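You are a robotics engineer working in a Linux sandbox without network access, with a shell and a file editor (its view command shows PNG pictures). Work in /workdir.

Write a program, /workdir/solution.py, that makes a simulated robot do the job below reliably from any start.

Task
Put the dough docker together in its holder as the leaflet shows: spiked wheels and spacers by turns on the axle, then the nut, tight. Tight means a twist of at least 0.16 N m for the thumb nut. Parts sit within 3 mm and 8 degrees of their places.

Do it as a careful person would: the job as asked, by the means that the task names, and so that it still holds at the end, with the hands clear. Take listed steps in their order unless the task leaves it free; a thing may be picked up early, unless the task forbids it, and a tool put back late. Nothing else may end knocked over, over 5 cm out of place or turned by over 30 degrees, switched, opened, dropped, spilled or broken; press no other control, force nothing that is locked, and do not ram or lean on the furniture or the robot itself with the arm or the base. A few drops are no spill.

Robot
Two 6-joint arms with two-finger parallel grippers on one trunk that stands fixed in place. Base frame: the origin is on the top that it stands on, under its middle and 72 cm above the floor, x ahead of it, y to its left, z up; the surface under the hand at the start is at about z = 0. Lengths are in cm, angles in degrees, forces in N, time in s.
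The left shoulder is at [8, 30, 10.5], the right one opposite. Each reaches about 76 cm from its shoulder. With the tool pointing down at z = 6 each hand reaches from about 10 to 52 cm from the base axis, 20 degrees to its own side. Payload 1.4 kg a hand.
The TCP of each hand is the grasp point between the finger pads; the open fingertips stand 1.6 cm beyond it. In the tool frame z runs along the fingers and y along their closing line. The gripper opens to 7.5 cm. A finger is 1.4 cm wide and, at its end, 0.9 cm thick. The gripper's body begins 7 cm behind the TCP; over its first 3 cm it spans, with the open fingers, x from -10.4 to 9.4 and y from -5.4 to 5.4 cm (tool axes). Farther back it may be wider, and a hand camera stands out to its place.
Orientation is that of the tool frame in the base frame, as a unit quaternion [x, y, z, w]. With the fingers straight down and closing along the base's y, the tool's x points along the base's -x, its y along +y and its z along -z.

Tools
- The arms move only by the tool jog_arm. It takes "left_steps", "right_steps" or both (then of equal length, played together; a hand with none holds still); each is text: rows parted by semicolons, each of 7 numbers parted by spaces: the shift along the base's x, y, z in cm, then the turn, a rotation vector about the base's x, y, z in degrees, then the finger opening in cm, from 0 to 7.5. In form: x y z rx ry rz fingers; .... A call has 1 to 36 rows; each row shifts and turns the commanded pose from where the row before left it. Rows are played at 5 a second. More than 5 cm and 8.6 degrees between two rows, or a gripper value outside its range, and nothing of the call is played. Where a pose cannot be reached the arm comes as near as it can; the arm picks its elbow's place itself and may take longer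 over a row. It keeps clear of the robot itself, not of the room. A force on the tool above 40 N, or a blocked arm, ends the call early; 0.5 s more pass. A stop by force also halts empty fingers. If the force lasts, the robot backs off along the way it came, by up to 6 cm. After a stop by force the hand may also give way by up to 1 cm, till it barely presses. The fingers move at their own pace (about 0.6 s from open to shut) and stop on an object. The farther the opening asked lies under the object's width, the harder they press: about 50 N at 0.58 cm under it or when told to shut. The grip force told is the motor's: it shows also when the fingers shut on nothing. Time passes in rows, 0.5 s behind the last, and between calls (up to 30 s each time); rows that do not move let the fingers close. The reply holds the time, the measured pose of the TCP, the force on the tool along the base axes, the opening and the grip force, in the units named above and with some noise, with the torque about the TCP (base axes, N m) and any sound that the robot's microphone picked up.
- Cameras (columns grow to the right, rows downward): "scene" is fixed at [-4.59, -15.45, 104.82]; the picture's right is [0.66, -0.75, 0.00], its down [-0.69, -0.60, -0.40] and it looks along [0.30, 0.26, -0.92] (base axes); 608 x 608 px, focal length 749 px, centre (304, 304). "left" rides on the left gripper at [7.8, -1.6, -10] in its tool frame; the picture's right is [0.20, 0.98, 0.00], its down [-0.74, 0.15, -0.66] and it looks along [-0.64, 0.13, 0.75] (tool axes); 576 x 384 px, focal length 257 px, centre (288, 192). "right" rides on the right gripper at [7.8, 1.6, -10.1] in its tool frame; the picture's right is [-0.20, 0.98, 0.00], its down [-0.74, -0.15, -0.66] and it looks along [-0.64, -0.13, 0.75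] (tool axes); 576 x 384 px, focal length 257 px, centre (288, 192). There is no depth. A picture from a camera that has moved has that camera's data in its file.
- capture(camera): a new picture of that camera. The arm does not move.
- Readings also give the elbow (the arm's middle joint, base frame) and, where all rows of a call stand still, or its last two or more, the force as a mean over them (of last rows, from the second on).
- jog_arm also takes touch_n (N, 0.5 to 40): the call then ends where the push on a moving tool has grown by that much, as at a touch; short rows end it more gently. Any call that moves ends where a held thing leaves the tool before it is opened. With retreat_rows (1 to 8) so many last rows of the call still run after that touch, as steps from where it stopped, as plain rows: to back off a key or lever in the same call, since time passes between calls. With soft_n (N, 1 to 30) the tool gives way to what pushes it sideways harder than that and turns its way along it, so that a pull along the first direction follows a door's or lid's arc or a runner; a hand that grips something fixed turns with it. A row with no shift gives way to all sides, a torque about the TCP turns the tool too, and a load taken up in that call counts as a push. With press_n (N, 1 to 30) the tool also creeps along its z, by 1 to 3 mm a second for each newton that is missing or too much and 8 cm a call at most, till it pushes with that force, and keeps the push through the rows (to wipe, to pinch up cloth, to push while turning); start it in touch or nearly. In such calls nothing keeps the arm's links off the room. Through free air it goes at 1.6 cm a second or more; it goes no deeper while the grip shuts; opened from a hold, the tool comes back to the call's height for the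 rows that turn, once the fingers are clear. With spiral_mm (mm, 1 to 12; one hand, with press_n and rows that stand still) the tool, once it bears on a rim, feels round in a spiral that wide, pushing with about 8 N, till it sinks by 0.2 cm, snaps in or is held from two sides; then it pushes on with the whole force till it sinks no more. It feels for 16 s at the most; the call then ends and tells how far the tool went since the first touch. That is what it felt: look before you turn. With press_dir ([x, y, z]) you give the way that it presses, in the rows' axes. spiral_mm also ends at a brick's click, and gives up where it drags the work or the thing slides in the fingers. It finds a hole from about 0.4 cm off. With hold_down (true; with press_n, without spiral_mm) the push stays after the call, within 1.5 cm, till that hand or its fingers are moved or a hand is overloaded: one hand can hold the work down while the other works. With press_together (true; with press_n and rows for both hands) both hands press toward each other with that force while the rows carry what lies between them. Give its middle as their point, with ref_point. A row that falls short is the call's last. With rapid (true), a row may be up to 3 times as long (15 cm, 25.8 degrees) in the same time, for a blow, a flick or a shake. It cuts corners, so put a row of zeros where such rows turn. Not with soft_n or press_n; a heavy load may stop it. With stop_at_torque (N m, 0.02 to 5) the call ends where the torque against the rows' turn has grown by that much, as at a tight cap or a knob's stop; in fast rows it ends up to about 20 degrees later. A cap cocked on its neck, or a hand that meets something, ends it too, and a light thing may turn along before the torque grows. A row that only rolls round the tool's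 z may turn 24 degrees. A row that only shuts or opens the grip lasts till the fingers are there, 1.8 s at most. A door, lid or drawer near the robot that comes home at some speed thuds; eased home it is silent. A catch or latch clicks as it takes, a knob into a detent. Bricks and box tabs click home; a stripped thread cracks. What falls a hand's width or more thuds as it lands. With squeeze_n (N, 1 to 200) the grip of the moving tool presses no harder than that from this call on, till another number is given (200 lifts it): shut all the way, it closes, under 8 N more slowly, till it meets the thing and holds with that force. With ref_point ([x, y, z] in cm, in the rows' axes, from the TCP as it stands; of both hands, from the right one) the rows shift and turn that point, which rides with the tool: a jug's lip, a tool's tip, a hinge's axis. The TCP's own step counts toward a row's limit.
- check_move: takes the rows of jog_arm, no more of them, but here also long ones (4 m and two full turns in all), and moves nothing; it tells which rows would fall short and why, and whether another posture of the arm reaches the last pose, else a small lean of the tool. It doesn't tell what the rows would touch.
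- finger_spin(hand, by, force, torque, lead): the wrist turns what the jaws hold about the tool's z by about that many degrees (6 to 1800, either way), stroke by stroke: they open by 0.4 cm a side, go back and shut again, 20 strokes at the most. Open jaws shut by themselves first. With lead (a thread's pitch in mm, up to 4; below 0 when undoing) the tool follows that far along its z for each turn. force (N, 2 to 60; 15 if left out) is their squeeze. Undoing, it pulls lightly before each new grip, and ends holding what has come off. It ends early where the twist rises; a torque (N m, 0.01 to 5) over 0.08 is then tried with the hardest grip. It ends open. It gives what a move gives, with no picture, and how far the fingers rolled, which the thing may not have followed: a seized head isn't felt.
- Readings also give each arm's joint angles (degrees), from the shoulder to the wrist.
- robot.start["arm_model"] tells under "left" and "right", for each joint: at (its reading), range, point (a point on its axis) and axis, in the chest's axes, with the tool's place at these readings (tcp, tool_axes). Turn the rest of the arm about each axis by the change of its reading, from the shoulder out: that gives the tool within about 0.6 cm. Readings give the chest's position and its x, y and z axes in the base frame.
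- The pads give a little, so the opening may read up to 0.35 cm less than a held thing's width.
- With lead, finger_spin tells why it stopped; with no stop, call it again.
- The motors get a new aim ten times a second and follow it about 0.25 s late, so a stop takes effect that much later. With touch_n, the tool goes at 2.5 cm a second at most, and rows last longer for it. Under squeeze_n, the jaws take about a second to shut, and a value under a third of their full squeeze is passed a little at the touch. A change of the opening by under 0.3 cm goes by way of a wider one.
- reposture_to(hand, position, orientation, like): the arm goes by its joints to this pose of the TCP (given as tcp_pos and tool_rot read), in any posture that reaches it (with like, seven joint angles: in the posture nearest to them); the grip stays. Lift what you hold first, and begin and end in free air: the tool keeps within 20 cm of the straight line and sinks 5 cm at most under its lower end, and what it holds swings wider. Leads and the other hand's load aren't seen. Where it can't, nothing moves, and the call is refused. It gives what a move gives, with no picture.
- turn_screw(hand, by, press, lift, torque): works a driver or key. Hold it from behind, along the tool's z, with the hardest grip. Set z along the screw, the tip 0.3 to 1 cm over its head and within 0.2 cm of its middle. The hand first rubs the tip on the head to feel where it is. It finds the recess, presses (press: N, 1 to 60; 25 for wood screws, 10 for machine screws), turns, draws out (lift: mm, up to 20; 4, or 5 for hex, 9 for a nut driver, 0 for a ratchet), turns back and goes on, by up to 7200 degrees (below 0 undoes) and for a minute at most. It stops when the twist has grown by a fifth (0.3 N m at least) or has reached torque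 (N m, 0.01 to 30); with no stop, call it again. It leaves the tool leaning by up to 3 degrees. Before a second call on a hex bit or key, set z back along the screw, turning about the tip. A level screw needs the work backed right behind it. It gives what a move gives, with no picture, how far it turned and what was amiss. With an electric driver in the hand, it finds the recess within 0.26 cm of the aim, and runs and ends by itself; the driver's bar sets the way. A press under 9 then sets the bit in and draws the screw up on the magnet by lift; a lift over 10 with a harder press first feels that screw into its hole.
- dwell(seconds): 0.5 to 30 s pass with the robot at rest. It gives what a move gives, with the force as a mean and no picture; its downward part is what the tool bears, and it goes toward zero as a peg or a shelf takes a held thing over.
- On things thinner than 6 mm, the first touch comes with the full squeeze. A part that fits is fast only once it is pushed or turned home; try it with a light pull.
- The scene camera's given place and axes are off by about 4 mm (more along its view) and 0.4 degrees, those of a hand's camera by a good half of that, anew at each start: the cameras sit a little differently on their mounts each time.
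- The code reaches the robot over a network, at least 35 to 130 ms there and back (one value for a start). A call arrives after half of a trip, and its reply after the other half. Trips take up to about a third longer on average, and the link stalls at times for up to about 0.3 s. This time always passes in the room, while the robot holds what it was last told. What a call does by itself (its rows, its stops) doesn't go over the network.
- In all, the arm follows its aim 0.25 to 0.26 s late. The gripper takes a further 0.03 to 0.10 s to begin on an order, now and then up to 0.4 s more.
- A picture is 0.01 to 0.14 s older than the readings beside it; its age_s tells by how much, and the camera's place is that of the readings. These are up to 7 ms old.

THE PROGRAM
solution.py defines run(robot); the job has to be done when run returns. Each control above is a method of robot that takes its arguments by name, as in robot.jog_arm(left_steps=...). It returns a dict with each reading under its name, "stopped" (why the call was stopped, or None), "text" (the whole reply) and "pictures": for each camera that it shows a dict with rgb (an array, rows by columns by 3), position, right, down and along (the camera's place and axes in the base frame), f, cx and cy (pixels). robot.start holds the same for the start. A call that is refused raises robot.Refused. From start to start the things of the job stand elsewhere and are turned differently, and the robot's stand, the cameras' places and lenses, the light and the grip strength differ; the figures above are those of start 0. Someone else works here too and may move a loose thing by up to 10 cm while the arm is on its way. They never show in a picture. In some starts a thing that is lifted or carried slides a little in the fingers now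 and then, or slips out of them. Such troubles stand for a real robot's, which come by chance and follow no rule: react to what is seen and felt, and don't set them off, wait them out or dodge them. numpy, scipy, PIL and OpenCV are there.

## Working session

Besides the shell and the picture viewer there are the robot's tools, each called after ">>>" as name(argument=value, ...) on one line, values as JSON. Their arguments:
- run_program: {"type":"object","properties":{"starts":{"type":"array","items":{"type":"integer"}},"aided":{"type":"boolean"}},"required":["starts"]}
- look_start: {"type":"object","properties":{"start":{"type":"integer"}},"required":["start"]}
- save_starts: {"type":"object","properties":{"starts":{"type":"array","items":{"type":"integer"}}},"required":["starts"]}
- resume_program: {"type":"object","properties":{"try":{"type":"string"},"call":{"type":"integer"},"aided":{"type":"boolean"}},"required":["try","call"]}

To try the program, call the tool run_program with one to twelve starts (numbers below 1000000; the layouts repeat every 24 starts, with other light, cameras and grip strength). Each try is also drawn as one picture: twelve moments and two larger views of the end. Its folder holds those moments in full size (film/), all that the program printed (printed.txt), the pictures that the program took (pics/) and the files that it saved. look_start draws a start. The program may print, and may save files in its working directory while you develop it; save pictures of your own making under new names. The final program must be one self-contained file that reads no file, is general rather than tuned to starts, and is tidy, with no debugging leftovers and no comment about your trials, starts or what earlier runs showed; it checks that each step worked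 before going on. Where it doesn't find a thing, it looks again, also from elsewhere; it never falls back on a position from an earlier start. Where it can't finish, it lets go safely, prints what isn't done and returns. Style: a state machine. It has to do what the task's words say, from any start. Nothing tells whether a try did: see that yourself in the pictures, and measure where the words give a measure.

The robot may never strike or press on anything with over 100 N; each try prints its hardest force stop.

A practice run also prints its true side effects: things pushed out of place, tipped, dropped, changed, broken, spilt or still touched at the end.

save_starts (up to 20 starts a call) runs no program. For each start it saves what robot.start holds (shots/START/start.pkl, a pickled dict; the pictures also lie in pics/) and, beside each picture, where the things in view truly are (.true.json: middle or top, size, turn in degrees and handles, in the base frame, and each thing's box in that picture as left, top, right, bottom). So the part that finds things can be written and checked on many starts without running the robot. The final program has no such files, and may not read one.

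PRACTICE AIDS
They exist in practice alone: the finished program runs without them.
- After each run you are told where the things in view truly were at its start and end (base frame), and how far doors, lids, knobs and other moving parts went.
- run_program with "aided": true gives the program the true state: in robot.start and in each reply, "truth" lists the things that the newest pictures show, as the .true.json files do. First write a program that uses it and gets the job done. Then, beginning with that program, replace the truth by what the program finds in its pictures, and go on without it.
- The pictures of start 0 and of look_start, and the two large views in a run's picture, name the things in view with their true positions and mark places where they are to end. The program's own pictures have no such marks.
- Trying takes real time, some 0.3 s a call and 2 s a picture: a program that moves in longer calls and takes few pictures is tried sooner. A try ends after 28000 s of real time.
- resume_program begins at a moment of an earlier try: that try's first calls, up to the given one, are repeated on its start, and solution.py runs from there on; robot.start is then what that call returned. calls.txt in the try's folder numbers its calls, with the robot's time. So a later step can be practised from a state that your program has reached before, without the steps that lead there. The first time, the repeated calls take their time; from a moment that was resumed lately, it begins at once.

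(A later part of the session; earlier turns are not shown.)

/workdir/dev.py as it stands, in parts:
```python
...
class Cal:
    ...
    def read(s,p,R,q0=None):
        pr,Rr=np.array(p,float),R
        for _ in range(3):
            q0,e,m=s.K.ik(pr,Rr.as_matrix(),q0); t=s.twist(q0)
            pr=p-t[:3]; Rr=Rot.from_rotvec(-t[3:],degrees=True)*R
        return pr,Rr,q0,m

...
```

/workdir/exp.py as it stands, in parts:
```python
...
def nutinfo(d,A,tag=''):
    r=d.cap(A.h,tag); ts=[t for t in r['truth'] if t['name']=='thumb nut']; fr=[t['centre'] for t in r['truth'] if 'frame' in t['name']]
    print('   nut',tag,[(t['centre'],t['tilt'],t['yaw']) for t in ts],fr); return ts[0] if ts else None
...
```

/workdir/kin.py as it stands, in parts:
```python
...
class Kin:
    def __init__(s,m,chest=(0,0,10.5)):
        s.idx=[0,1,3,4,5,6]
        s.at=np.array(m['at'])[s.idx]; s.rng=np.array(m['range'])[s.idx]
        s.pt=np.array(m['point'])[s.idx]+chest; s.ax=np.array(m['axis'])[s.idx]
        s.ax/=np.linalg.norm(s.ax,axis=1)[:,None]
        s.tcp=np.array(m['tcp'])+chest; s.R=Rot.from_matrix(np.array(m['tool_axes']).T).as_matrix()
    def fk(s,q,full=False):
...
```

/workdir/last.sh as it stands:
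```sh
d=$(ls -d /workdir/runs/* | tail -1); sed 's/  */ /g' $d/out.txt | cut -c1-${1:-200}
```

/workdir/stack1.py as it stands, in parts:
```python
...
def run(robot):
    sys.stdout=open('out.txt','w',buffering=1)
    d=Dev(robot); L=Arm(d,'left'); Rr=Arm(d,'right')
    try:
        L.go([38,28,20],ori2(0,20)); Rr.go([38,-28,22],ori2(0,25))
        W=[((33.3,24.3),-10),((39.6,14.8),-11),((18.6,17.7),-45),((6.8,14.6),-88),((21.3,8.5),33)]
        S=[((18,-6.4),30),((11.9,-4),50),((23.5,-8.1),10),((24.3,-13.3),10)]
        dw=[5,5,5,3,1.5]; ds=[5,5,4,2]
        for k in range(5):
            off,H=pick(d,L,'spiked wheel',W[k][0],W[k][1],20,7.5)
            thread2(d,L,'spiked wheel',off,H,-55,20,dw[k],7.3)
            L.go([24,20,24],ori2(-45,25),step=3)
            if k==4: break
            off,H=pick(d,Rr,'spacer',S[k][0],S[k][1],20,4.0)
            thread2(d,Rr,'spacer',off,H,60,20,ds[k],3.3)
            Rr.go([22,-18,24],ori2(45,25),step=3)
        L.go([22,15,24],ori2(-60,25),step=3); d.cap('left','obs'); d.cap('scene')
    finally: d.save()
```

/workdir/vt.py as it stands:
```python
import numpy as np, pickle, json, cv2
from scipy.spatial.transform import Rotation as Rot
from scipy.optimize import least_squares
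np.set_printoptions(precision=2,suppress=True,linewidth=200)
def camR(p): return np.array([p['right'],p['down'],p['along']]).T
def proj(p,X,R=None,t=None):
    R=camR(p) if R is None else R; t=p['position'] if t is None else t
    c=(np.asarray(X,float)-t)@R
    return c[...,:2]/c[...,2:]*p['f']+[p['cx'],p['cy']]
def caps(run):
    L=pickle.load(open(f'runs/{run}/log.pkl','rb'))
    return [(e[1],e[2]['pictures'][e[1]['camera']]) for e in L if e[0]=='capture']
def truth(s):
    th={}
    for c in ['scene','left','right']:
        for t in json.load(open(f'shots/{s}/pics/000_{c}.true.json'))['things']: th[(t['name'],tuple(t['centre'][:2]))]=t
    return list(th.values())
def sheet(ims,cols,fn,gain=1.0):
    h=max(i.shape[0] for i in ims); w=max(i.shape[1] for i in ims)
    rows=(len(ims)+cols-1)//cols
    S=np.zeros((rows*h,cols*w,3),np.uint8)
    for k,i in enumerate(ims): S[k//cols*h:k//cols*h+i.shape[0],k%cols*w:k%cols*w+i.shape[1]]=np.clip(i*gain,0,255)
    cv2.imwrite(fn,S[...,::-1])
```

View /workdir/v/a.png

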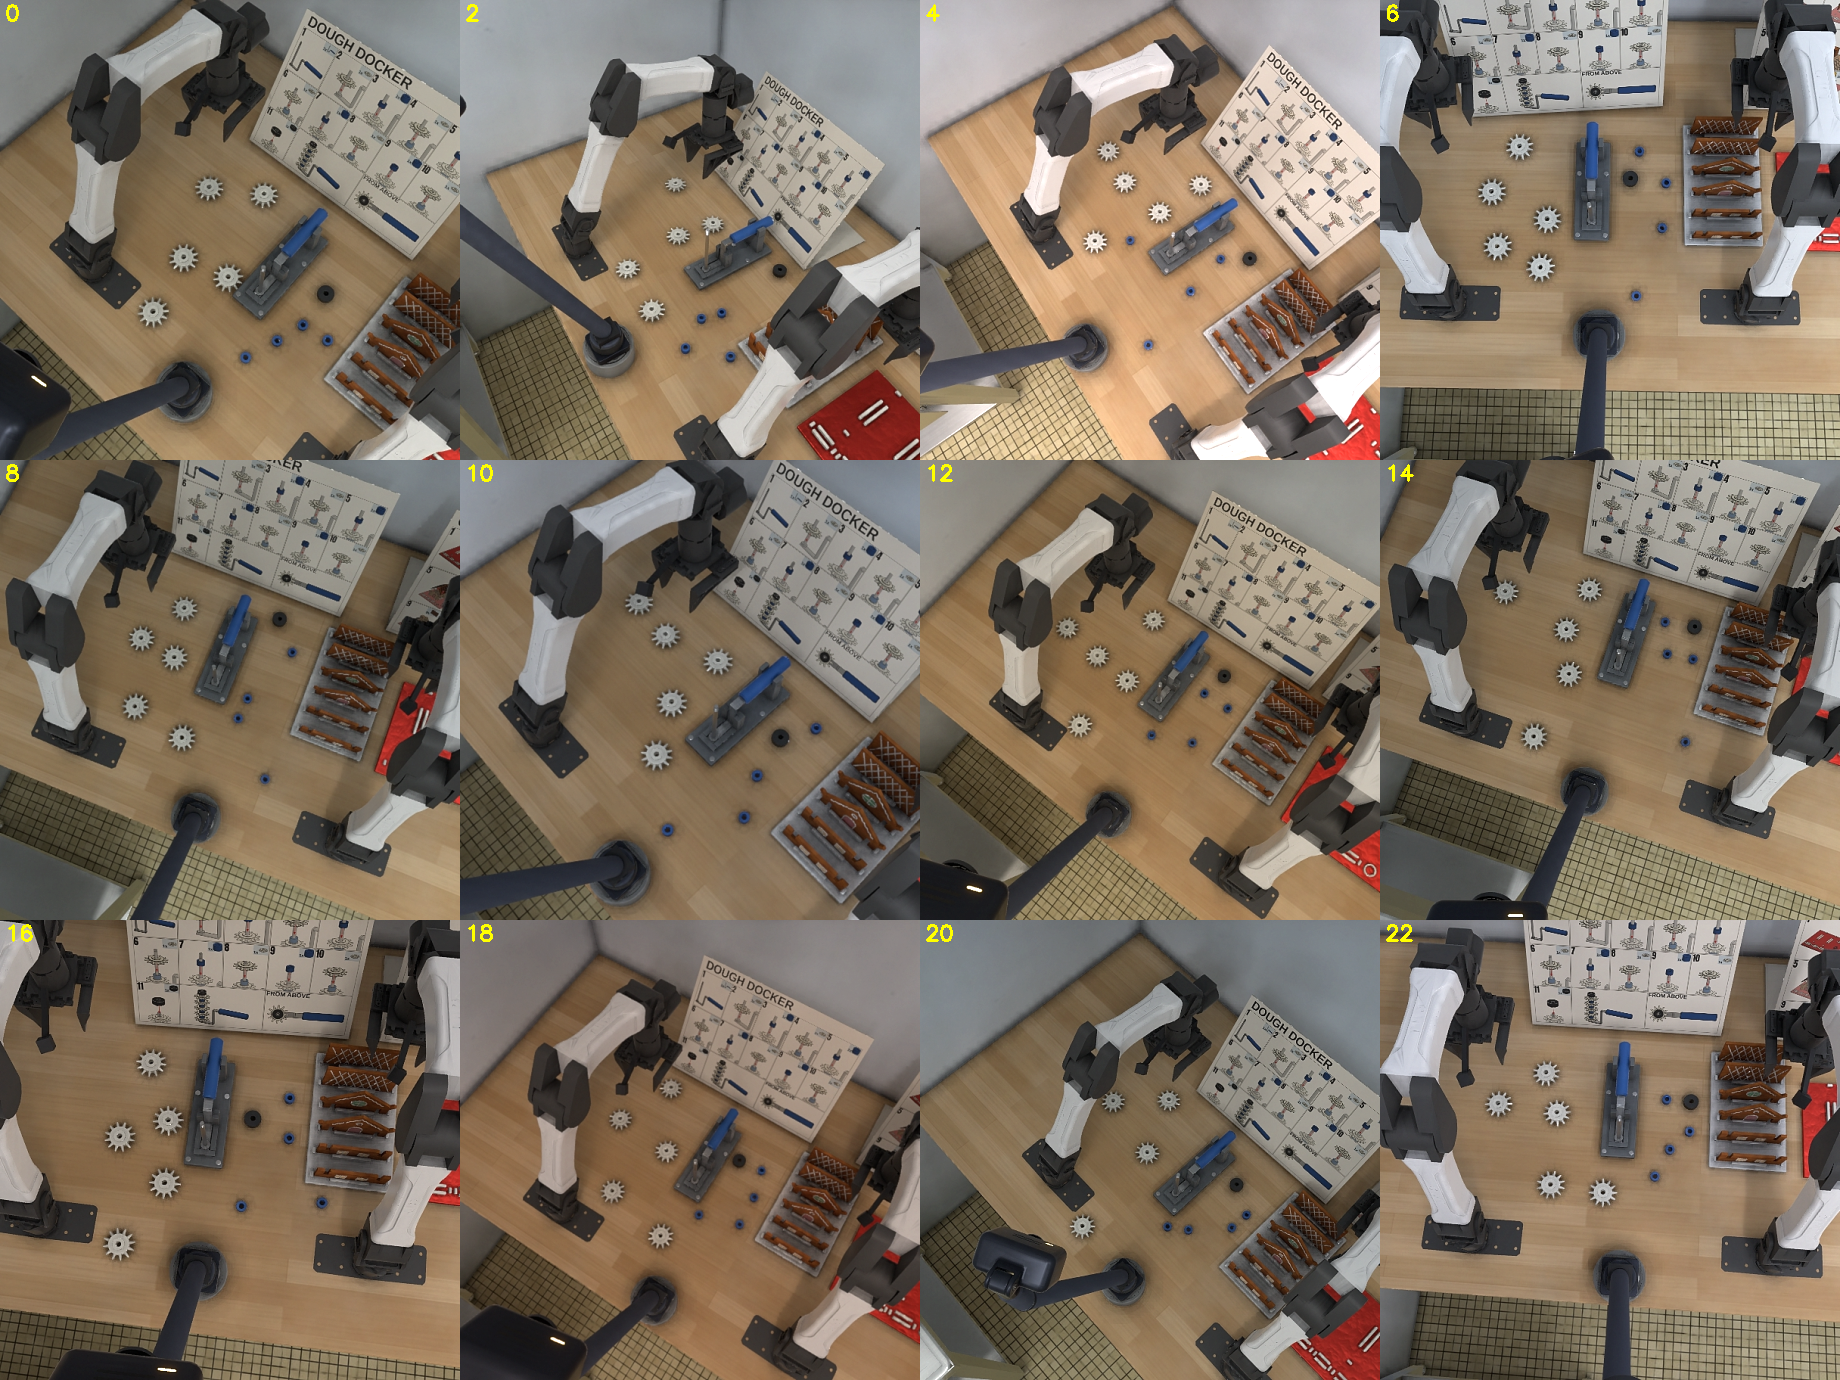

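```bash
cd /workdir; python - <<'EOF'
from vt import *
seen=set()
for s in range(24):
    T=truth(s)
    for t in T:
        if t['name'] not in seen and t['name'] not in('spacer','spiked wheel','thumb nut'): seen.add(t['name']); print(s,{k:v for k,v in t.items() if k!='box'})
for s in range(24):
    T=truth(s); rk=[t for t in T if t['name']=='large panel holder']; lf=[t['centre'] for t in T if t['name']=='leaflet']
    if not rk: print(s,'no rack'); continue
    rk=np.array(rk[0]['centre'][:2]); ax=rk-[8.3,-27]
    out=[]
    for t in T:
        if t['name'] in('spacer','spiked wheel','thumb nut'):
            c=np.array(t['centre'][:2]); d=np.linalg.norm(np.maximum(np.abs(c-rk)-[13,8],0)); dh=np.linalg.norm(np.maximum(np.abs(c-ax-[6.25,0])-[10.25,3.5],0))
            rb=min(np.hypot(c[0]-6,abs(c[1])-30),99); 
            f=[('rack',d,4.5),('hold',dh,4.2),('base',rb,17.5),('pole',np.hypot(*c),14),('leaf',ax[0]+28-c[0],10)]
            f=[f'{n}{v:.1f}' for n,v,l in f if v<l]
            if f: out.append(t['name'].split()[-1][:2]+str(tuple(c.tolist())).replace(' ','')+','.join(f))
    print(s,ax,lf,' '.join(out))
EOF
```

```text
0 {'name': 'roof panel', 'centre': [38.0, -25.0, 4.9], 'size': [13.2, 0.6, 8.1], 'yaw': -90.0, 'tilt': 0, 'foot_top_z': [0.8, 8.9]}
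0 {'name': 'window gable', 'centre': [33.5, -25.0, 5.7], 'size': [14.1, 0.6, 9.8], 'yaw': -90.0, 'tilt': 0, 'foot_top_z': [0.8, 10.6]}
0 {'name': 'door gable', 'centre': [29.0, -25.0, 5.7], 'size': [14.1, 0.6, 9.8], 'yaw': -90.0, 'tilt': 0, 'foot_top_z': [0.8, 10.6]}
0 {'name': 'large panel holder', 'centre': [31.3, -25.0, 1.0], 'size': [16.0, 26.0, 1.9], 'yaw': -90.0, 'tilt': 0, 'foot_top_z': [0.0, 1.9]}
0 {'name': 'gingerbread wall', 'centre': [24.5, -25.0, 3.3], 'size': [13.0, 0.6, 5.0], 'yaw': -90.0, 'tilt': 0, 'foot_top_z': [0.8, 5.8]}
7 {'name': 'iced cake board', 'centre': [33.0, -45.0, 0.9], 'size': [27.0, 21.0, 1.8], 'yaw': -90.0, 'tilt': 0, 'foot_top_z': [0.0, 1.8]}
0 [23.  2.] [] wh(6.8,14.6)base15.4 sp(11.9,-4.0)pole12.6 wh(21.3,8.5)hold3.0 sp(24.3,-13.3)rack3.7
1 [28.  7.] [] wh(8.6,8.4)pole12.0 sp(41.6,-9.0)rack3.0
2 [28.  7.] [] wh(12.2,4.5)pole13.0 wh(13.0,17.5)base14.3 sp(20.3,-13.7)rack3.0
3 [28.  7.] [] wh(9.6,9.6)pole13.6 wh(22.9,26.5)base17.3 nu(34.3,0.0)hold3.5
4 [28.  7.] [] wh(15.2,19.9)base13.7 sp(11.7,-7.3)pole13.8
5 [23.  2.] [] sp(8.9,3.8)pole9.7 wh(16.2,22.1)base12.9 wh(42.3,11.9)leaf8.7
6 [23.  2.] [] sp(31.3,-13.3)rack3.7 wh(17.4,21.0)base14.5 sp(7.8,-7.2)pole10.6
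7 [28.  7.] [] wh(32.6,13.9)hold3.4 sp(28.6,-0.4)hold3.9
8 [28.  7.] [] wh(16.6,21.2)base13.8 nu(46.6,-1.0)leaf9.4
9 [28.  7.] [] sp(21.9,13.8)hold3.9 wh(22.0,35.8)base17.0 sp(33.6,-0.1)hold3.6
10 [28.  7.] [] sp(10.6,0.2)pole10.6
11 [28.  7.] [] sp(31.7,-8.0)rack4.0
12 [28.  7.] [] wh(11.8,18.4)base13.0 sp(20.2,3.3)hold3.8
13 [28.  7.] [] wh(19.6,21.7)base15.9
14 [28.  2.] [] sp(35.0,-13.5)rack3.5 wh(7.4,14.4)base15.7 sp(16.7,-17.2)base16.7 sp(41.2,-4.9)hold3.4
15 [28.  7.] [] sp(23.5,1.2)hold2.4 sp(7.6,-4.4)pole8.8 wh(41.9,14.6)hold4.1
16 [23.  2.] [] sp(12.5,-6.0)pole13.9 wh(3.0,15.0)base15.3 sp(14.9,-20.5)rack3.4,base13.0 wh(27.0,9.6)hold4.1 sp(34.2,-12.7)rack4.3 sp(26.3,-13.3)rack3.7
17 [28.  2.] [] wh(6.6,14.4)base15.6 sp(16.3,-17.5)base16.2 nu(46.4,-8.8)leaf9.6
18 [28.  7.] [] sp(21.6,1.8)hold2.9 wh(15.6,22.4)base12.2 wh(46.6,25.7)leaf9.4 nu(38.3,0.5)hold3.0
19 [28.  2.] [] sp(20.0,4.4)hold4.0 nu(44.0,-4.6)hold3.1
20 [23.  7.] [] wh(1.9,16.1)base14.5 sp(16.2,2.6)hold2.9 sp(31.6,-8.0)rack4.0 sp(26.9,-7.8)rack4.2
21 [28.  7.] [] sp(20.0,10.9)hold4.0 sp(23.2,0.0)hold3.6
22 [28.  2.] [] sp(30.6,-12.8)rack4.2 nu(37.1,-12.8)rack4.2
23 [28.  7.] [] wh(12.6,20.5)base11.6 sp(23.8,-0.4)hold3.9
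```

```bash
mkdir -p /workdir/src; cd /workdir; cat > src/a_head.py <<'EOF'
"""Put the dough docker together: wheels and spacers by turns on the axle, then the nut, tight.

Lengths are in cm and angles in degrees.  Poses are 4 x 4 matrices in the base frame.
"""
from dataclasses import dataclass, field
from enum import Enum, auto

import cv2
import numpy as np
from scipy import ndimage
from scipy.spatial.transform import Rotation

HANDS = ("left", "right")
UP = np.array([0.0, 0.0, 1.0])


# ---------------------------------------------------------------- geometry

def norm(v):
    return np.linalg.norm(v, axis=-1)


def unit(v):
    return v / norm(v)[..., None]


def rotation(vector):
    vector = np.asarray(vector, float)
    return Rotation.from_rotvec(vector.reshape(-1, 3), degrees=True).as_matrix().reshape(*vector.shape, 3)


def turn_between(a, b):
    """The rotation vector, about the base axes, that turns pose a into pose b."""
    change = b[..., :3, :3] @ np.swapaxes(a[..., :3, :3], -1, -2)
    return Rotation.from_matrix(change.reshape(-1, 3, 3)).as_rotvec(degrees=True).reshape(change.shape[:-1])


def pose(place=(0, 0, 0), axes=np.eye(3)):
    place = np.asarray(place, float)
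    result = np.zeros((*np.broadcast_shapes(place.shape[:-1], axes.shape[:-2]), 4, 4))
    result[..., :3, :3], result[..., :3, 3], result[..., 3, 3] = axes, place, 1
    return result


def carry(frame, points):
    """Points given in a frame, in the coordinates that the frame is given in."""
    return np.asarray(points, float) @ np.swapaxes(frame[..., :3, :3], -1, -2) + (
        frame[..., None, :3, 3] if np.ndim(points) > 1 else frame[..., :3, 3])


def heading(azimuth):
    angle = np.radians(azimuth)
    return np.stack([np.cos(angle), np.sin(angle), np.zeros_like(angle)], -1)


def bearing(vector):
    return np.degrees(np.arctan2(vector[..., 1], vector[..., 0]))


def hand_axes(azimuth, lean):
    """Tool axes with level closing line and the fingers leaning from straight down toward an azimuth."""
    return rotation(np.multiply.outer(azimuth, UP)) @ rotation(np.multiply.outer(180 - lean, [0, 1, 0]))
EOF
cat > src/b_chain.py <<'EOF'


# ---------------------------------------------------------------- the arms

class Chain:
    """Kinematics of one arm.  `error` holds the joints' zero offsets and their sag under weight."""

    def __init__(self, model, chest):
        self.joints = [i for i, (low, high) in enumerate(model["range"]) if high > low]
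        self.at, self.range, points, axes = (np.array(model[key], float)[self.joints]
                                             for key in ("at", "range", "point", "axis"))
        self.points, self.axes = carry(chest, points), unit(axes @ chest[:3, :3].T)
        self.tool = chest @ pose(model["tcp"], Rotation.from_matrix(np.transpose(model["tool_axes"])).as_matrix())
        self.foot = self.points[0] * [1, 1, 0]
        self.error = np.zeros(12)

    def forward(self, q):
        """The tool's pose, and a point on and the direction of each joint's axis."""
        turns = rotation((q - self.at)[..., None] * self.axes)
        links = pose(self.points - (turns @ self.points[..., None])[..., 0], turns)
        for i in range(1, 6):
            links[..., i, :, :] = links[..., i - 1, :, :] @ links[..., i, :, :]
        points = (links[..., :3, :3] @ self.points[..., None])[..., 0] + links[..., :3, 3]
        return links[..., 5, :, :] @ self.tool, points, (links[..., :3, :3] @ self.axes[..., None])[..., 0]

    def load(self, q):
        """The torque of the arm's weight about each joint, in N m."""
        tool, points, axes = self.forward(q)
        ends = np.concatenate([points[..., 2:, :], (points[..., 5:, :] + tool[..., None, :3, 3]) / 2], -2)
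        moments = LINK_MASS[:, None] * (points[..., 1:, :] + ends) / 2
        beyond = np.triu(np.ones((6, 5)), -1)
        levers = beyond @ moments - (beyond @ LINK_MASS)[:, None] * points
        return np.sum(axes * np.cross(levers, -0.098 * UP), -1)

    def true(self, q):
        """As forward, for the arm as it truly stands at the readings q."""
        return self.forward(q + self.error[:6] + self.error[6:] * self.load(q))

    def solve(self, target, seed=None):
        """Readings that truly give the target pose(s), and the misses left in place and in direction."""
        if seed is None:
            swing = (bearing(target[..., :3, 3] - self.foot) - bearing(self.tool[:3, 3] - self.foot)) * self.axes[0, 2]
            seed = np.stack(np.broadcast_arrays(self.at[0] + swing, 5.0, 110.0, 50.0, 90.0, 0.0), -1)
        q = np.array(np.broadcast_to(seed, (*target.shape[:-2], 6)))
        low, high = self.range[:, 0] + JOINT_MARGIN, self.range[:, 1] - JOINT_MARGIN
        for _ in range(40):
            tool, points, axes = self.true(q)
            shift, twist = target[..., :3, 3] - tool[..., :3, 3], turn_between(tool, target)
            miss = np.concatenate([shift, 0.05 * twist], -1)[..., None]
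            slope = np.concatenate([np.radians(np.cross(axes, tool[..., None, :3, 3] - points)), 0.05 * axes], -1)
            for _ in range(2):
                step = np.linalg.solve(slope @ np.swapaxes(slope, -1, -2) + 1e-5 * np.eye(6), slope @ miss)[..., 0]
                slope = slope * ~(((q <= low) & (step < 0)) | ((q >= high) & (step > 0)))[..., None]
            largest = np.abs(step).max(-1, keepdims=True)
            q = np.clip(q + step * 25 / np.maximum(largest, 25), low, high)
            if largest.max() < 0.005:
                break
        return q, norm(shift), norm(twist)
EOF
cat > collect.py <<'EOF'
import numpy as np, pickle, sys, glob
LINK_MASS=np.array([1.5,1.0,.45,.4,.7]); JOINT_MARGIN=2.5
for f in ['a_head','b_chain']: exec(open(f'/workdir/src/{f}.py').read())
np.set_printoptions(precision=2,suppress=True,linewidth=200)
def run(robot):
    sys.stdout=open('out.txt','w',buffering=1)
    st=robot.start; chest=pose(st['chest position'],np.array(st['chest axes']).T)
    C={h:Chain(st['arm_model'][h],chest) for h in HANDS}; R={'r':st}; log=[('start',st)]
    truth={(t['name'],tuple(t['centre'])):t for t in st['truth']}
    cmd={h:np.array(st[h+'_joint angles'])[C[h].joints] for h in HANDS}
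    def goq(h,q,g=0):
        n=int(np.abs(q-cmd[h]).max()/4)+2; qs=cmd[h]+np.linspace(0,1,n+1)[:,None]*(q-cmd[h]); T=C[h].forward(qs)[0]
        rows=np.c_[np.diff(T[:,:3,3],axis=0),turn_between(T[:-1],T[1:]),np.full(n,g)]
        for i in range(0,n,36):
            r=robot.jog_arm(**{h+'_steps':'; '.join(' '.join('%.3f'%v for v in x) for x in rows[i:i+36])}); R['r']=r; cmd[h]=q
            if r['stopped'] or 'out of reach' in r['text']:
                print('!!',r['stopped'],[l for l in r['text'].split('\n') if 'reach' in l]); cmd[h]=np.array(r[h+'_joint angles'])[C[h].joints]; break
    def go(h,p,az,lean,g=0,shot=True,tag=''):
        q,e,w=C[h].solve(pose(p,hand_axes(az,lean))); print(h,np.array(p),az,lean,q,'%.2f %.1f'%(e,w)); goq(h,q,g)
        if shot: cap(h,tag)
    def cap(c,tag=''):
        r=robot.capture(camera=c); log.append(('capture',dict(camera=c,tag=tag,read={k:v for k,v in R['r'].items() if k not in('pictures','text','truth')}),r))
        for t in r['truth']: truth[(t['name'],tuple(t['centre']))]=t
    try:
        for h,s in (('left',1),('right',-1)): go(h,(36,30*s,22),0,28,shot=False); go(h,(28,44*s,22),32*s,28,shot=False)
        cap('scene')
        rk=[t for t in truth.values() if t['name']=='large panel holder'][0]['centre']; ax=np.array([rk[0]-8.3,rk[1]+27,0])
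        for h,s in (('left',1),('right',-1)):
            for x,y,z,az,l in [(30,28,21,-30,22),(38,18,21,-75,25),(34,10,22,-120,25),(20,15,22,-55,25),(13,6,21,-20,25),(14,6,21,-85,25)]:
                go(h,(x,y*s,z),az*s,l,tag='survey')
            base=float(bearing(ax-C[h].foot))
            for d in (-40,0,40): go(h,ax+[0,0,21]-2*heading(base+d),base+d,27,g=5,tag='axle')
            ts=[t for t in truth.values() if t['name'] in (('spiked wheel',) if s>0 else ('spacer','thumb nut'))]
            ts=[t for t in ts if 22<norm(np.array(t['centre'])-C[h].foot)<46 and norm(np.array(t['centre']))>16 and (norm(np.array(t['centre'])-ax)>11)]
            for k,t in enumerate(ts[:3]):
                c=np.array(t['centre'])*[1,1,0]; az=float(bearing(c-C[h].foot))+(0,25,-25)[k] if s>0 else 5.
                go(h,c+[0,0,21],az,22,g=7,shot=False)
                for z in ((12,6) if s>0 else (13,9)): go(h,c+[0,0,z],az,20,g=7,tag='hover')
                go(h,c+[0,0,21],az,22,g=7,shot=False)
            go(h,(28,44*s,22),32*s,28,shot=False)
    finally: pickle.dump(log,open('log.pkl','wb'))
EOF
cat > solution.py <<'EOF'
import sys; sys.path.insert(0,'/workdir')
from collect import run
EOF
python - <<'EOF'
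from collect import *
import time
st=pickle.load(open('shots/0/start.pkl','rb')); chest=pose(st['chest position'],np.array(st['chest axes']).T)
C=Chain(st['arm_model']['left'],chest); print(C.forward(C.at)[0],C.load(C.at))
t=time.time(); print(C.solve(pose((23,2,18),hand_axes(-58.,20.)))); print(time.time()-t)
t=time.time(); q,e,w=C.solve(pose((23,2,21),hand_axes(np.arange(-180,60,10.),20.))); print(np.c_[q,e,w]); print(time.time()-t)
print({k:v for k,v in st['pictures']['left'].items() if k!='rgb'})
EOF
```

```text
[[-1.   -0.   -0.01 39.69]
 [-0.    1.   -0.01 29.44]
 [ 0.01 -0.01 -1.   11.58]
 [ 0.    0.    0.    1.  ]] [ 0.    8.76  5.13  0.07  0.01 -0.  ]
(array([58.78,  4.35, 87.4 , 68.27, 90.27,  0.73]), np.float64(0.0001864198134721087), np.float64(0.0028554504048485395))
0.005405902862548828
[[  58.28    2.37   83.09   85.5    75.58 -115.5     0.09   19.45]
 [  57.15    3.13   82.1    85.5    72.88 -109.33    0.08   16.55]
 [  56.83    4.39   80.44   85.5    71.69  -99.77    0.07   13.69]
 [  56.57    5.69   78.75   85.5    71.    -90.28    0.05   10.72]
 [  56.39    7.02   77.03   85.5    70.85  -80.8     0.04    7.71]
 [  56.32    8.33   75.34   85.5    71.29  -71.27    0.02    4.75]
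 [  56.37    9.61   73.7    85.5    72.34  -61.65    0.01    1.93]
 [  56.56   10.1    73.09   84.59   74.06  -51.73    0.      0.  ]
 [  56.88    8.78   74.85   81.51   76.48  -41.35    0.      0.  ]
 [  57.27    7.71   76.27   79.01   79.35  -31.13    0.      0.  ]
 [  57.71    6.92   77.32   77.16   82.55  -21.07    0.      0.  ]
 [  58.18    6.43   77.98   75.99   85.99  -11.12    0.      0.  ]
 [  58.68    6.23   78.24   75.54   89.55   -1.24    0.      0.  ]
 [  59.17    6.35   78.09   75.81   93.13    8.63    0.      0.  ]
 [  59.66    6.76   77.54   76.79   96.61   18.55    0.      0.  ]
 [  60.11    7.47   76.59   78.47   99.88   28.58    0.      0.  ]
 [  60.51    8.47   75.26   80.81  102.84   38.76    0.      0.  ]
 [  60.85    9.73   73.59   83.75  105.39   49.1     0.      0.  ]
 [  61.09    9.91   73.33   85.5   107.31   59.22    0.01    1.24]
 [  61.17    8.65   74.94   85.5   108.52   68.87    0.02    4.01]
 [  61.13    7.34   76.63   85.5   109.11   78.42    0.03    6.95]
 [  60.98    6.01   78.34   85.5   109.11   87.91    0.05    9.95]
 [  60.74    4.7    80.04   85.5   108.55   97.39    0.06   12.94]
 [  60.44    3.43   81.71   85.5   107.49  106.93    0.07   15.83]]
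0.021779775619506836
{'position': array([32.04, 27.88, 21.67]), 'right': array([-0.2 ,  0.98, -0.01]), 'down': array([0.75, 0.16, 0.64]), 'along': array([ 0.63,  0.12, -0.77]), 'f': 257.3, 'cx': 288.0, 'cy': 192.0, 'age_s': 0.042}
```

>>> run_program(starts=[4,10,16,23,7,2], aided=true)

```text
start 4: the program ran to its end; ended at 127 s after 73 calls; force stops 0; side effects: none; picture: runs/016_start4/film.png
truly, at the start (base frame, cm): spiked wheel middle [15.2, 19.9, 0.7], turned 157.0 degrees; spacer middle [22.2, 15.3, 0.6], turned 60.0 degrees; spiked wheel middle [31.3, 38.6, 0.7], turned -45.0 degrees; spacer middle [11.7, -7.3, 0.6], turned -94.0 degrees; spiked wheel middle [32.3, 17.1, 0.7], turned -173.0 degrees; spacer middle [37.2, -0.8, 0.6], turned -96.0 degrees; spiked wheel middle [29.9, 28.9, 0.7], turned -53.0 degrees; spacer middle [26.7, -3.0, 0.6], turned -70.0 degrees; spiked wheel middle [45.0, 17.3, 0.7], turned 138.0 degrees; thumb nut middle [42.7, -4.8, 0.9], turned -84.0 degrees; window gable middle [38.5, -20.0, 5.7], turned -90.0 degrees; roof panel middle [43.0, -20.0, 4.9], turned -90.0 degrees; door gable middle [34.0, -20.0, 5.7], turned -90.0 degrees; roof panel middle [47.5, -20.0, 4.9], turned -90.0 degrees; large panel holder middle [36.3, -20.0, 1.0], turned -90.0 degrees; gingerbread wall middle [29.5, -20.0, 3.3], turned -90.0 degrees
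truly, at the end (base frame, cm): spiked wheel middle [15.2, 19.9, 0.7], turned 157.0 degrees; spacer middle [22.2, 15.3, 0.6], turned 60.0 degrees; spiked wheel middle [31.3, 38.6, 0.7], turned -45.0 degrees; spacer middle [11.7, -7.3, 0.6], turned -94.0 degrees; spiked wheel middle [32.3, 17.1, 0.7], turned -173.0 degrees; spacer middle [37.2, -0.8, 0.6], turned -96.0 degrees; spiked wheel middle [29.9, 28.9, 0.7], turned -53.0 degrees; spacer middle [26.7, -3.0, 0.6], turned -70.0 degrees; spiked wheel middle [45.0, 17.3, 0.7], turned 138.0 degrees; thumb nut middle [42.7, -4.8, 0.9], turned -84.0 degrees; iced cake board middle [33.0, -45.0, 0.9], turned -90.0 degrees; gingerbread chimney middle [29.0, -65.5, 2.0], turned -90.0 degrees; door gable middle [34.0, -20.0, 5.7], turned -90.0 degrees; gingerbread fence middle [36.5, -66.0, 2.5], turned -90.0 degrees; gingerbread wall middle [29.5, -20.0, 3.3], turned -90.0 degrees; gingerbread wall middle [25.0, -20.0, 3.3], turned -90.0 degrees

start 10: the program ran to its end; ended at 144 s after 79 calls; force stops 0; side effects: none; picture: runs/016_start10/film.png
truly, at the start (base frame, cm): spiked wheel middle [18.3, 11.7, 0.7], turned -84.0 degrees; spacer middle [10.6, 0.2, 0.6], turned -173.0 degrees; spiked wheel middle [37.5, 39.0, 0.7], turned 93.0 degrees; spacer middle [21.8, -7.2, 0.6], turned 129.0 degrees; spiked wheel middle [27.2, 17.6, 0.7], turned -93.0 degrees; spacer middle [28.8, -3.4, 0.6], turned -84.0 degrees; spiked wheel middle [36.3, 29.4, 0.7], turned -83.0 degrees; spacer middle [43.3, -4.5, 0.6], turned -80.0 degrees; spiked wheel middle [39.8, 18.0, 0.7], turned 61.0 degrees; thumb nut middle [37.0, -1.4, 0.9], turned 129.0 degrees; window gable middle [38.5, -20.0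, 5.7], turned -90.0 degrees; roof panel middle [43.0, -20.0, 4.9], turned -90.0 degrees; door gable middle [34.0, -20.0, 5.7], turned -90.0 degrees; roof panel middle [47.5, -20.0, 4.9], turned -90.0 degrees; large panel holder middle [36.3, -20.0, 1.0], turned -90.0 degrees; gingerbread wall middle [29.5, -20.0, 3.3], turned -90.0 degrees
truly, at the end (base frame, cm): spiked wheel middle [18.3, 11.7, 0.7], turned -84.0 degrees; spacer middle [10.6, 0.2, 0.6], turned -173.0 degrees; spiked wheel middle [37.5, 39.0, 0.7], turned 93.0 degrees; spacer middle [21.8, -7.2, 0.6], turned 129.0 degrees; spiked wheel middle [27.2, 17.6, 0.7], turned -93.0 degrees; spacer middle [28.8, -3.4, 0.6], turned -84.0 degrees; spiked wheel middle [36.3, 29.4, 0.7], turned -83.0 degrees; spacer middle [43.3, -4.5, 0.6], turned -80.0 degrees; spiked wheel middle [39.8, 18.0, 0.7], turned 61.0 degrees; thumb nut middle [37.0, -1.4, 0.9], turned 129.0 degrees; iced cake board middle [33.0, -45.0, 0.9], turned -90.0 degrees; gingerbread chimney middle [29.0, -65.5, 2.0], turned -90.0 degrees; door gable middle [34.0, -20.0, 5.7], turned -90.0 degrees; gingerbread wall middle [29.5, -20.0, 3.3], turned -90.0 degrees; gingerbread wall middle [25.0, -20.0, 3.3], turned -90.0 degrees; window gable middle [38.5, -20.0, 5.7], turned -90.0 degrees

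start 16: the program ran to its end; ended at 107 s after 61 calls; force stops 0; side effects: none; picture: runs/016_start16/film.png
truly, at the start (base frame, cm): spiked wheel middle [15.0, 8.5, 0.7], turned -147.0 degrees; spacer middle [12.5, -6.0, 0.6], turned 151.0 degrees; spiked wheel middle [3.0, 15.0, 0.7], turned -135.0 degrees; spacer middle [14.9, -20.5, 0.6], turned -54.0 degrees; spiked wheel middle [27.0, 9.6, 0.7], turned -170.0 degrees; spacer middle [34.2, -12.7, 0.6], turned -99.0 degrees; spiked wheel middle [22.8, 18.1, 0.7], turned -100.0 degrees; spacer middle [26.3, -13.3, 0.6], turned 48.0 degrees; spiked wheel middle [38.2, 14.6, 0.7], turned 30.0 degrees; thumb nut middle [29.1, -6.2, 0.9], turned -158.0 degrees; roof panel middle [38.0, -25.0, 4.9], turned -90.0 degrees; roof panel middle [42.5, -25.0, 4.9], turned -90.0 degrees; window gable middle [33.5, -25.0, 5.7], turned -90.0 degrees; door gable middle [29.0, -25.0, 5.7], turned -90.0 degrees; large panel holder middle [31.3, -25.0, 1.0], turned -90.0 degrees; gingerbread wall middle [24.5, -25.0, 3.3], turned -90.0 degrees
truly, at the end (base frame, cm): spiked wheel middle [15.0, 8.5, 0.7], turned -147.0 degrees; spacer middle [12.5, -6.0, 0.6], turned 151.0 degrees; spiked wheel middle [3.0, 15.0, 0.7], turned -135.0 degrees; spacer middle [14.9, -20.5, 0.6], turned -54.0 degrees; spiked wheel middle [27.0, 9.6, 0.7], turned -170.0 degrees; spacer middle [34.2, -12.7, 0.6], turned -99.0 degrees; spiked wheel middle [22.8, 18.1, 0.7], turned -100.0 degrees; spacer middle [26.3, -13.3, 0.6], turned 48.0 degrees; spiked wheel middle [38.2, 14.6, 0.7], turned 30.0 degrees; thumb nut middle [29.1, -6.2, 0.9], turned -158.0 degrees; iced cake board middle [28.0, -50.0, 0.9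], turned -90.0 degrees; door gable middle [29.0, -25.0, 5.7], turned -90.0 degrees; window gable middle [33.5, -25.0, 5.7], turned -90.0 degrees; gingerbread wall middle [24.5, -25.0, 3.3], turned -90.0 degrees; roof panel middle [38.0, -25.0, 4.9], turned -90.0 degrees; gingerbread wall middle [20.0, -25.0, 3.3], turned -90.0 degrees

start 23: the program ran to its end; ended at 125 s after 73 calls; force stops 0; side effects: none; picture: runs/016_start23/film.png
truly, at the start (base frame, cm): spiked wheel middle [14.5, 8.2, 0.7], turned -125.0 degrees; spacer middle [19.8, -0.6, 0.6], turned 0.0 degrees; spiked wheel middle [12.6, 20.5, 0.7], turned -89.0 degrees; spacer middle [19.8, -7.2, 0.6], turned -173.0 degrees; spiked wheel middle [26.1, 16.7, 0.7], turned 169.0 degrees; spacer middle [29.2, -4.9, 0.6], turned 83.0 degrees; spiked wheel middle [25.2, 26.4, 0.7], turned 41.0 degrees; spacer middle [23.8, -0.4, 0.6], turned 136.0 degrees; spiked wheel middle [39.5, 17.2, 0.7], turned -32.0 degrees; thumb nut middle [38.7, -3.7, 0.9], turned -61.0 degrees; window gable middle [38.5, -20.0, 5.7], turned -90.0 degrees; roof panel middle [43.0, -20.0, 4.9], turned -90.0 degrees; door gable middle [34.0, -20.0, 5.7], turned -90.0 degrees; roof panel middle [47.5, -20.0, 4.9], turned -90.0 degrees; large panel holder middle [36.3, -20.0, 1.0], turned -90.0 degrees; gingerbread wall middle [29.5, -20.0, 3.3], turned -90.0 degrees
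truly, at the end (base frame, cm): spiked wheel middle [14.5, 8.2, 0.7], turned -125.0 degrees; spacer middle [19.8, -0.6, 0.6], turned 0.0 degrees; spiked wheel middle [12.6, 20.5, 0.7], turned -89.0 degrees; spacer middle [19.8, -7.2, 0.6], turned -173.0 degrees; spiked wheel middle [26.1, 16.7, 0.7], turned 169.0 degrees; spacer middle [29.2, -4.9, 0.6], turned 83.0 degrees; spiked wheel middle [25.2, 26.4, 0.7], turned 41.0 degrees; spacer middle [23.8, -0.4, 0.6], turned 136.0 degrees; spiked wheel middle [39.5, 17.2, 0.7], turned -32.0 degrees; thumb nut middle [38.7, -3.7, 0.9], turned -61.0 degrees; iced cake board middle [33.0, -45.0, 0.9], turned -90.0 degrees; gingerbread chimney middle [29.0, -65.5, 2.0], turned -90.0 degrees; door gable middle [34.0, -20.0, 5.7], turned -90.0 degrees; gingerbread wall middle [29.5, -20.0, 3.3], turned -90.0 degrees; gingerbread wall middle [25.0, -20.0, 3.3], turned -90.0 degrees; gingerbread fence middle [36.5, -66.0, 2.5], turned -90.0 degrees

start 7: the program ran to its end; ended at 129 s after 73 calls; force stops 0; side effects: none; picture: runs/016_start7/film.png
truly, at the start (base frame, cm): spiked wheel middle [16.8, 7.7, 0.7], turned 22.0 degrees; spacer middle [30.2, -5.1, 0.6], turned -39.0 degrees; spiked wheel middle [21.7, 21.3, 0.7], turned -151.0 degrees; spiked wheel middle [32.6, 13.9, 0.7], turned 177.0 degrees; spacer middle [28.6, -0.4, 0.6], turned -150.0 degrees; spiked wheel middle [36.9, 30.6, 0.7], turned -39.0 degrees; spacer middle [21.6, -0.7, 0.6], turned -124.0 degrees; spiked wheel middle [45.7, 16.2, 0.7], turned -171.0 degrees; window gable middle [38.5, -20.0, 5.7], turned -90.0 degrees; roof panel middle [43.0, -20.0, 4.9], turned -90.0 degrees; door gable middle [34.0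, -20.0, 5.7], turned -90.0 degrees; roof panel middle [47.5, -20.0, 4.9], turned -90.0 degrees; large panel holder middle [36.3, -20.0, 1.0], turned -90.0 degrees; gingerbread wall middle [29.5, -20.0, 3.3], turned -90.0 degrees; gingerbread wall middle [25.0, -20.0, 3.3], turned -90.0 degrees; iced cake board middle [33.0, -45.0, 0.9], turned -90.0 degrees
truly, at the end (base frame, cm): spacer middle [30.2, -5.1, 0.6], turned -39.0 degrees; spiked wheel middle [21.7, 21.3, 0.7], turned -151.0 degrees; spacer middle [17.7, -16.4, 0.6], turned 164.0 degrees; spacer middle [28.6, -0.4, 0.6], turned -150.0 degrees; spiked wheel middle [36.9, 30.6, 0.7], turned -39.0 degrees; spacer middle [21.6, -0.7, 0.6], turned -124.0 degrees; spiked wheel middle [45.7, 16.2, 0.7], turned -171.0 degrees; thumb nut middle [35.9, -6.5, 0.9], turned -71.0 degrees; iced cake board middle [33.0, -45.0, 0.9], turned -90.0 degrees; gingerbread chimney middle [29.0, -65.5, 2.0], turned -90.0 degrees; door gable middle [34.0, -20.0, 5.7], turned -90.0 degrees; gingerbread wall middle [29.5, -20.0, 3.3], turned -90.0 degrees; gingerbread fence middle [36.5, -66.0, 2.5], turned -90.0 degrees; gingerbread wall middle [25.0, -20.0, 3.3], turned -90.0 degrees; window gable middle [38.5, -20.0, 5.7], turned -90.0 degrees; gingerbread man middle [41.7, -66.0, 3.7], turned -90.0 degrees

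start 2: the program ran to its end; ended at 140 s after 79 calls; force stops 0; side effects: none; picture: runs/016_start2/film.png
truly, at the start (base frame, cm): spiked wheel middle [12.2, 4.5, 0.7], turned -86.0 degrees; spacer middle [13.6, -7.2, 0.6], turned -29.0 degrees; spiked wheel middle [13.0, 17.5, 0.7], turned -39.0 degrees; spacer middle [20.3, -13.7, 0.6], turned 71.0 degrees; spiked wheel middle [28.4, 20.0, 0.7], turned -85.0 degrees; spacer middle [20.2, -3.0, 0.6], turned 66.0 degrees; spiked wheel middle [37.6, 36.4, 0.7], turned -41.0 degrees; spacer middle [24.7, -4.2, 0.6], turned 66.0 degrees; spiked wheel middle [37.9, 18.6, 0.7], turned 148.0 degrees; thumb nut middle [42.5, -2.2, 0.9], turned 31.0 degrees; window gable middle [38.5, -20.0, 5.7], turned -90.0 degrees; roof panel middle [43.0, -20.0, 4.9], turned -90.0 degrees; door gable middle [34.0, -20.0, 5.7], turned -90.0 degrees; roof panel middle [47.5, -20.0, 4.9], turned -90.0 degrees; large panel holder middle [36.3, -20.0, 1.0], turned -90.0 degrees; gingerbread wall middle [29.5, -20.0, 3.3], turned -90.0 degrees
truly, at the end (base frame, cm): spiked wheel middle [12.2, 4.5, 0.7], turned -86.0 degrees; spiked wheel middle [13.0, 17.5, 0.7], turned -39.0 degrees; spiked wheel middle [28.4, 20.0, 0.7], turned -85.0 degrees; spiked wheel middle [37.6, 36.4, 0.7], turned -41.0 degrees; spacer middle [24.7, -4.2, 0.6], turned 66.0 degrees; spiked wheel middle [37.9, 18.6, 0.7], turned 148.0 degrees; thumb nut middle [42.5, -2.2, 0.9], turned 31.0 degrees; iced cake board middle [33.0, -45.0, 0.9], turned -90.0 degrees; gingerbread chimney middle [29.0, -65.5, 2.0], turned -90.0 degrees; door gable middle [34.0, -20.0, 5.7], turned -90.0 degrees; gingerbread fence middle [36.5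, -66.0, 2.5], turned -90.0 degrees; gingerbread wall middle [29.5, -20.0, 3.3], turned -90.0 degrees; gingerbread wall middle [25.0, -20.0, 3.3], turned -90.0 degrees; gingerbread man middle [41.7, -66.0, 3.7], turned -90.0 degrees; window gable middle [38.5, -20.0, 5.7], turned -90.0 degrees; roof panel middle [43.0, -20.0, 4.9], turned -90.0 degrees
```

```bash
cd /workdir; ls runs | tail -6; grep -h '!!' runs/01[6-9]*/out.txt runs/02*/out.txt | cut -c1-220; sh last.sh 100 | head -24
```

```text
016_start10
016_start16
016_start2
016_start23
016_start4
016_start7
left [36 30 22] 0 28 [ 0. -6.79 90.68 68.12 90. 0. ] 0.00 0.0
left [28 44 22] 32 28 [-32.57 -14.88 97.06 69.82 89.73 -0.5 ] 0.00 0.0
right [ 36 -30 22] 0 28 [-0. -6.81 90.71 68.1 90. -0. ] 0.00 0.0
right [ 28 -44 22] -32 28 [-32.57 -14.89 97.09 69.8 89.73 -0.5 ] 0.00 0.0
left [30 28 21] -30 22 [ 2.39 -13.07 96.35 77.03 80. -25.87] 0.00 0.0
left [38 18 21] -75 25 [ 16.19 11.12 72.39 82.92 68.8 -56.26] 0.00 0.0
left [34 10 22] -120 25 [ 30.79 8.8 73.43 85.5 65.65 -84.66] 0.05 10.9
left [20 15 22] -55 25 [ 45.61 -23.06 101.29 77.07 86.04 -8.52] 0.00 0.0
left [13 6 21] -20 25 [ 79.8 -8.89 92.81 82.88 111.42 57.29] 0.00 0.0
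left [14 6 21] -85 25 [ 69.78 -14.04 97.92 71.9 83.62 -13.85] 0.00 0.0
left [27.87 9. 21. ] -86.2860417590933 27 [ 38.79 -1.31 86.76 75.57 70.44 -44.2 ] 0.00 0.0
left [26.62 8.45 21. ] -46.286041759093294 27 [46.29 -6.92 92.89 67.04 90. 0. ] 0.00 0.0
left [26.01 7.22 21. ] -6.286041759093294 27 [ 53.79 -1.31 86.75 75.56 109.55 44.2 ] 0.00 0.0
left [16.8 7.7 21. ] -64.17967960501146 22 [ 64.18 -12.75 96.36 74.39 90. 0. ] 0.00 0.0
left [16.8 7.7 12. ] -64.17967960501146 20 [ 64.18 -14.32 118.05 56.27 90. 0. ] 0.00 0.0
left [16.8 7.7 6. ] -64.17967960501146 20 [ 64.18 -12.61 130.54 42.08 90. 0. ] 0.00 0.0
left [16.8 7.7 21. ] -64.17967960501146 22 [ 64.18 -12.75 96.36 74.39 90. 0. ] 0.00 0.0
left [36.9 30.6 21. ] 26.112759642183317 22 [ 0.69 1.27 83.66 75.25 99.72 25.1 ] 0.00 0.0
left [36.9 30.6 12. ] 26.112759642183317 20 [ 0.17 -0.02 105.43 56.52 98.71 24.89] 0.00 0.0
left [36.9 30.6 6. ] 26.112759642183317 20 [ 0.17 1.93 117.27 42.73 98.71 24.89] 0.00 0.0
left [36.9 30.6 21. ] 26.112759642183317 22 [ 0.69 1.27 83.66 75.25 99.72 25.1 ] 0.00 0.0
left [45.7 16.2 21. ] -44.17228888666851 22 [ 17.87 30.01 46.18 83.9 80.44 -24.62] 0.00 0.0
left [45.7 16.2 12. ] -44.17228888666851 20 [ 18.25 24.99 74.8 62.09 81.4 -24.55] 0.00 0.0
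left [45.7 16.2 6. ] -44.17228888666851 20 [ 18.25 25.66 87.51 48.71 81.4 -24.55] 0.00 0.0grep: runs/02*/out.txt: No such file or directory
```

```bash
cd /workdir; python - <<'EOF'
from vt import *
ims=[]
for s in (4,10,16,23,7,2):
    for m,p in caps(f'016_start{s}'):
        if m['tag']=='axle':
            im=cv2.resize(p['rgb'][20:170,240:340],None,fx=1.55*1.0,fy=1.55,interpolation=cv2.INTER_CUBIC); ims.append(im)
sheet(ims,12,'v/a.png',1.3)
ims=[p['rgb'] for m,p in caps('016_start4') if m['tag'] in('survey',)]
sheet(ims,3,'v/b.png',1.0)
EOF
```

```text
(no output)
```

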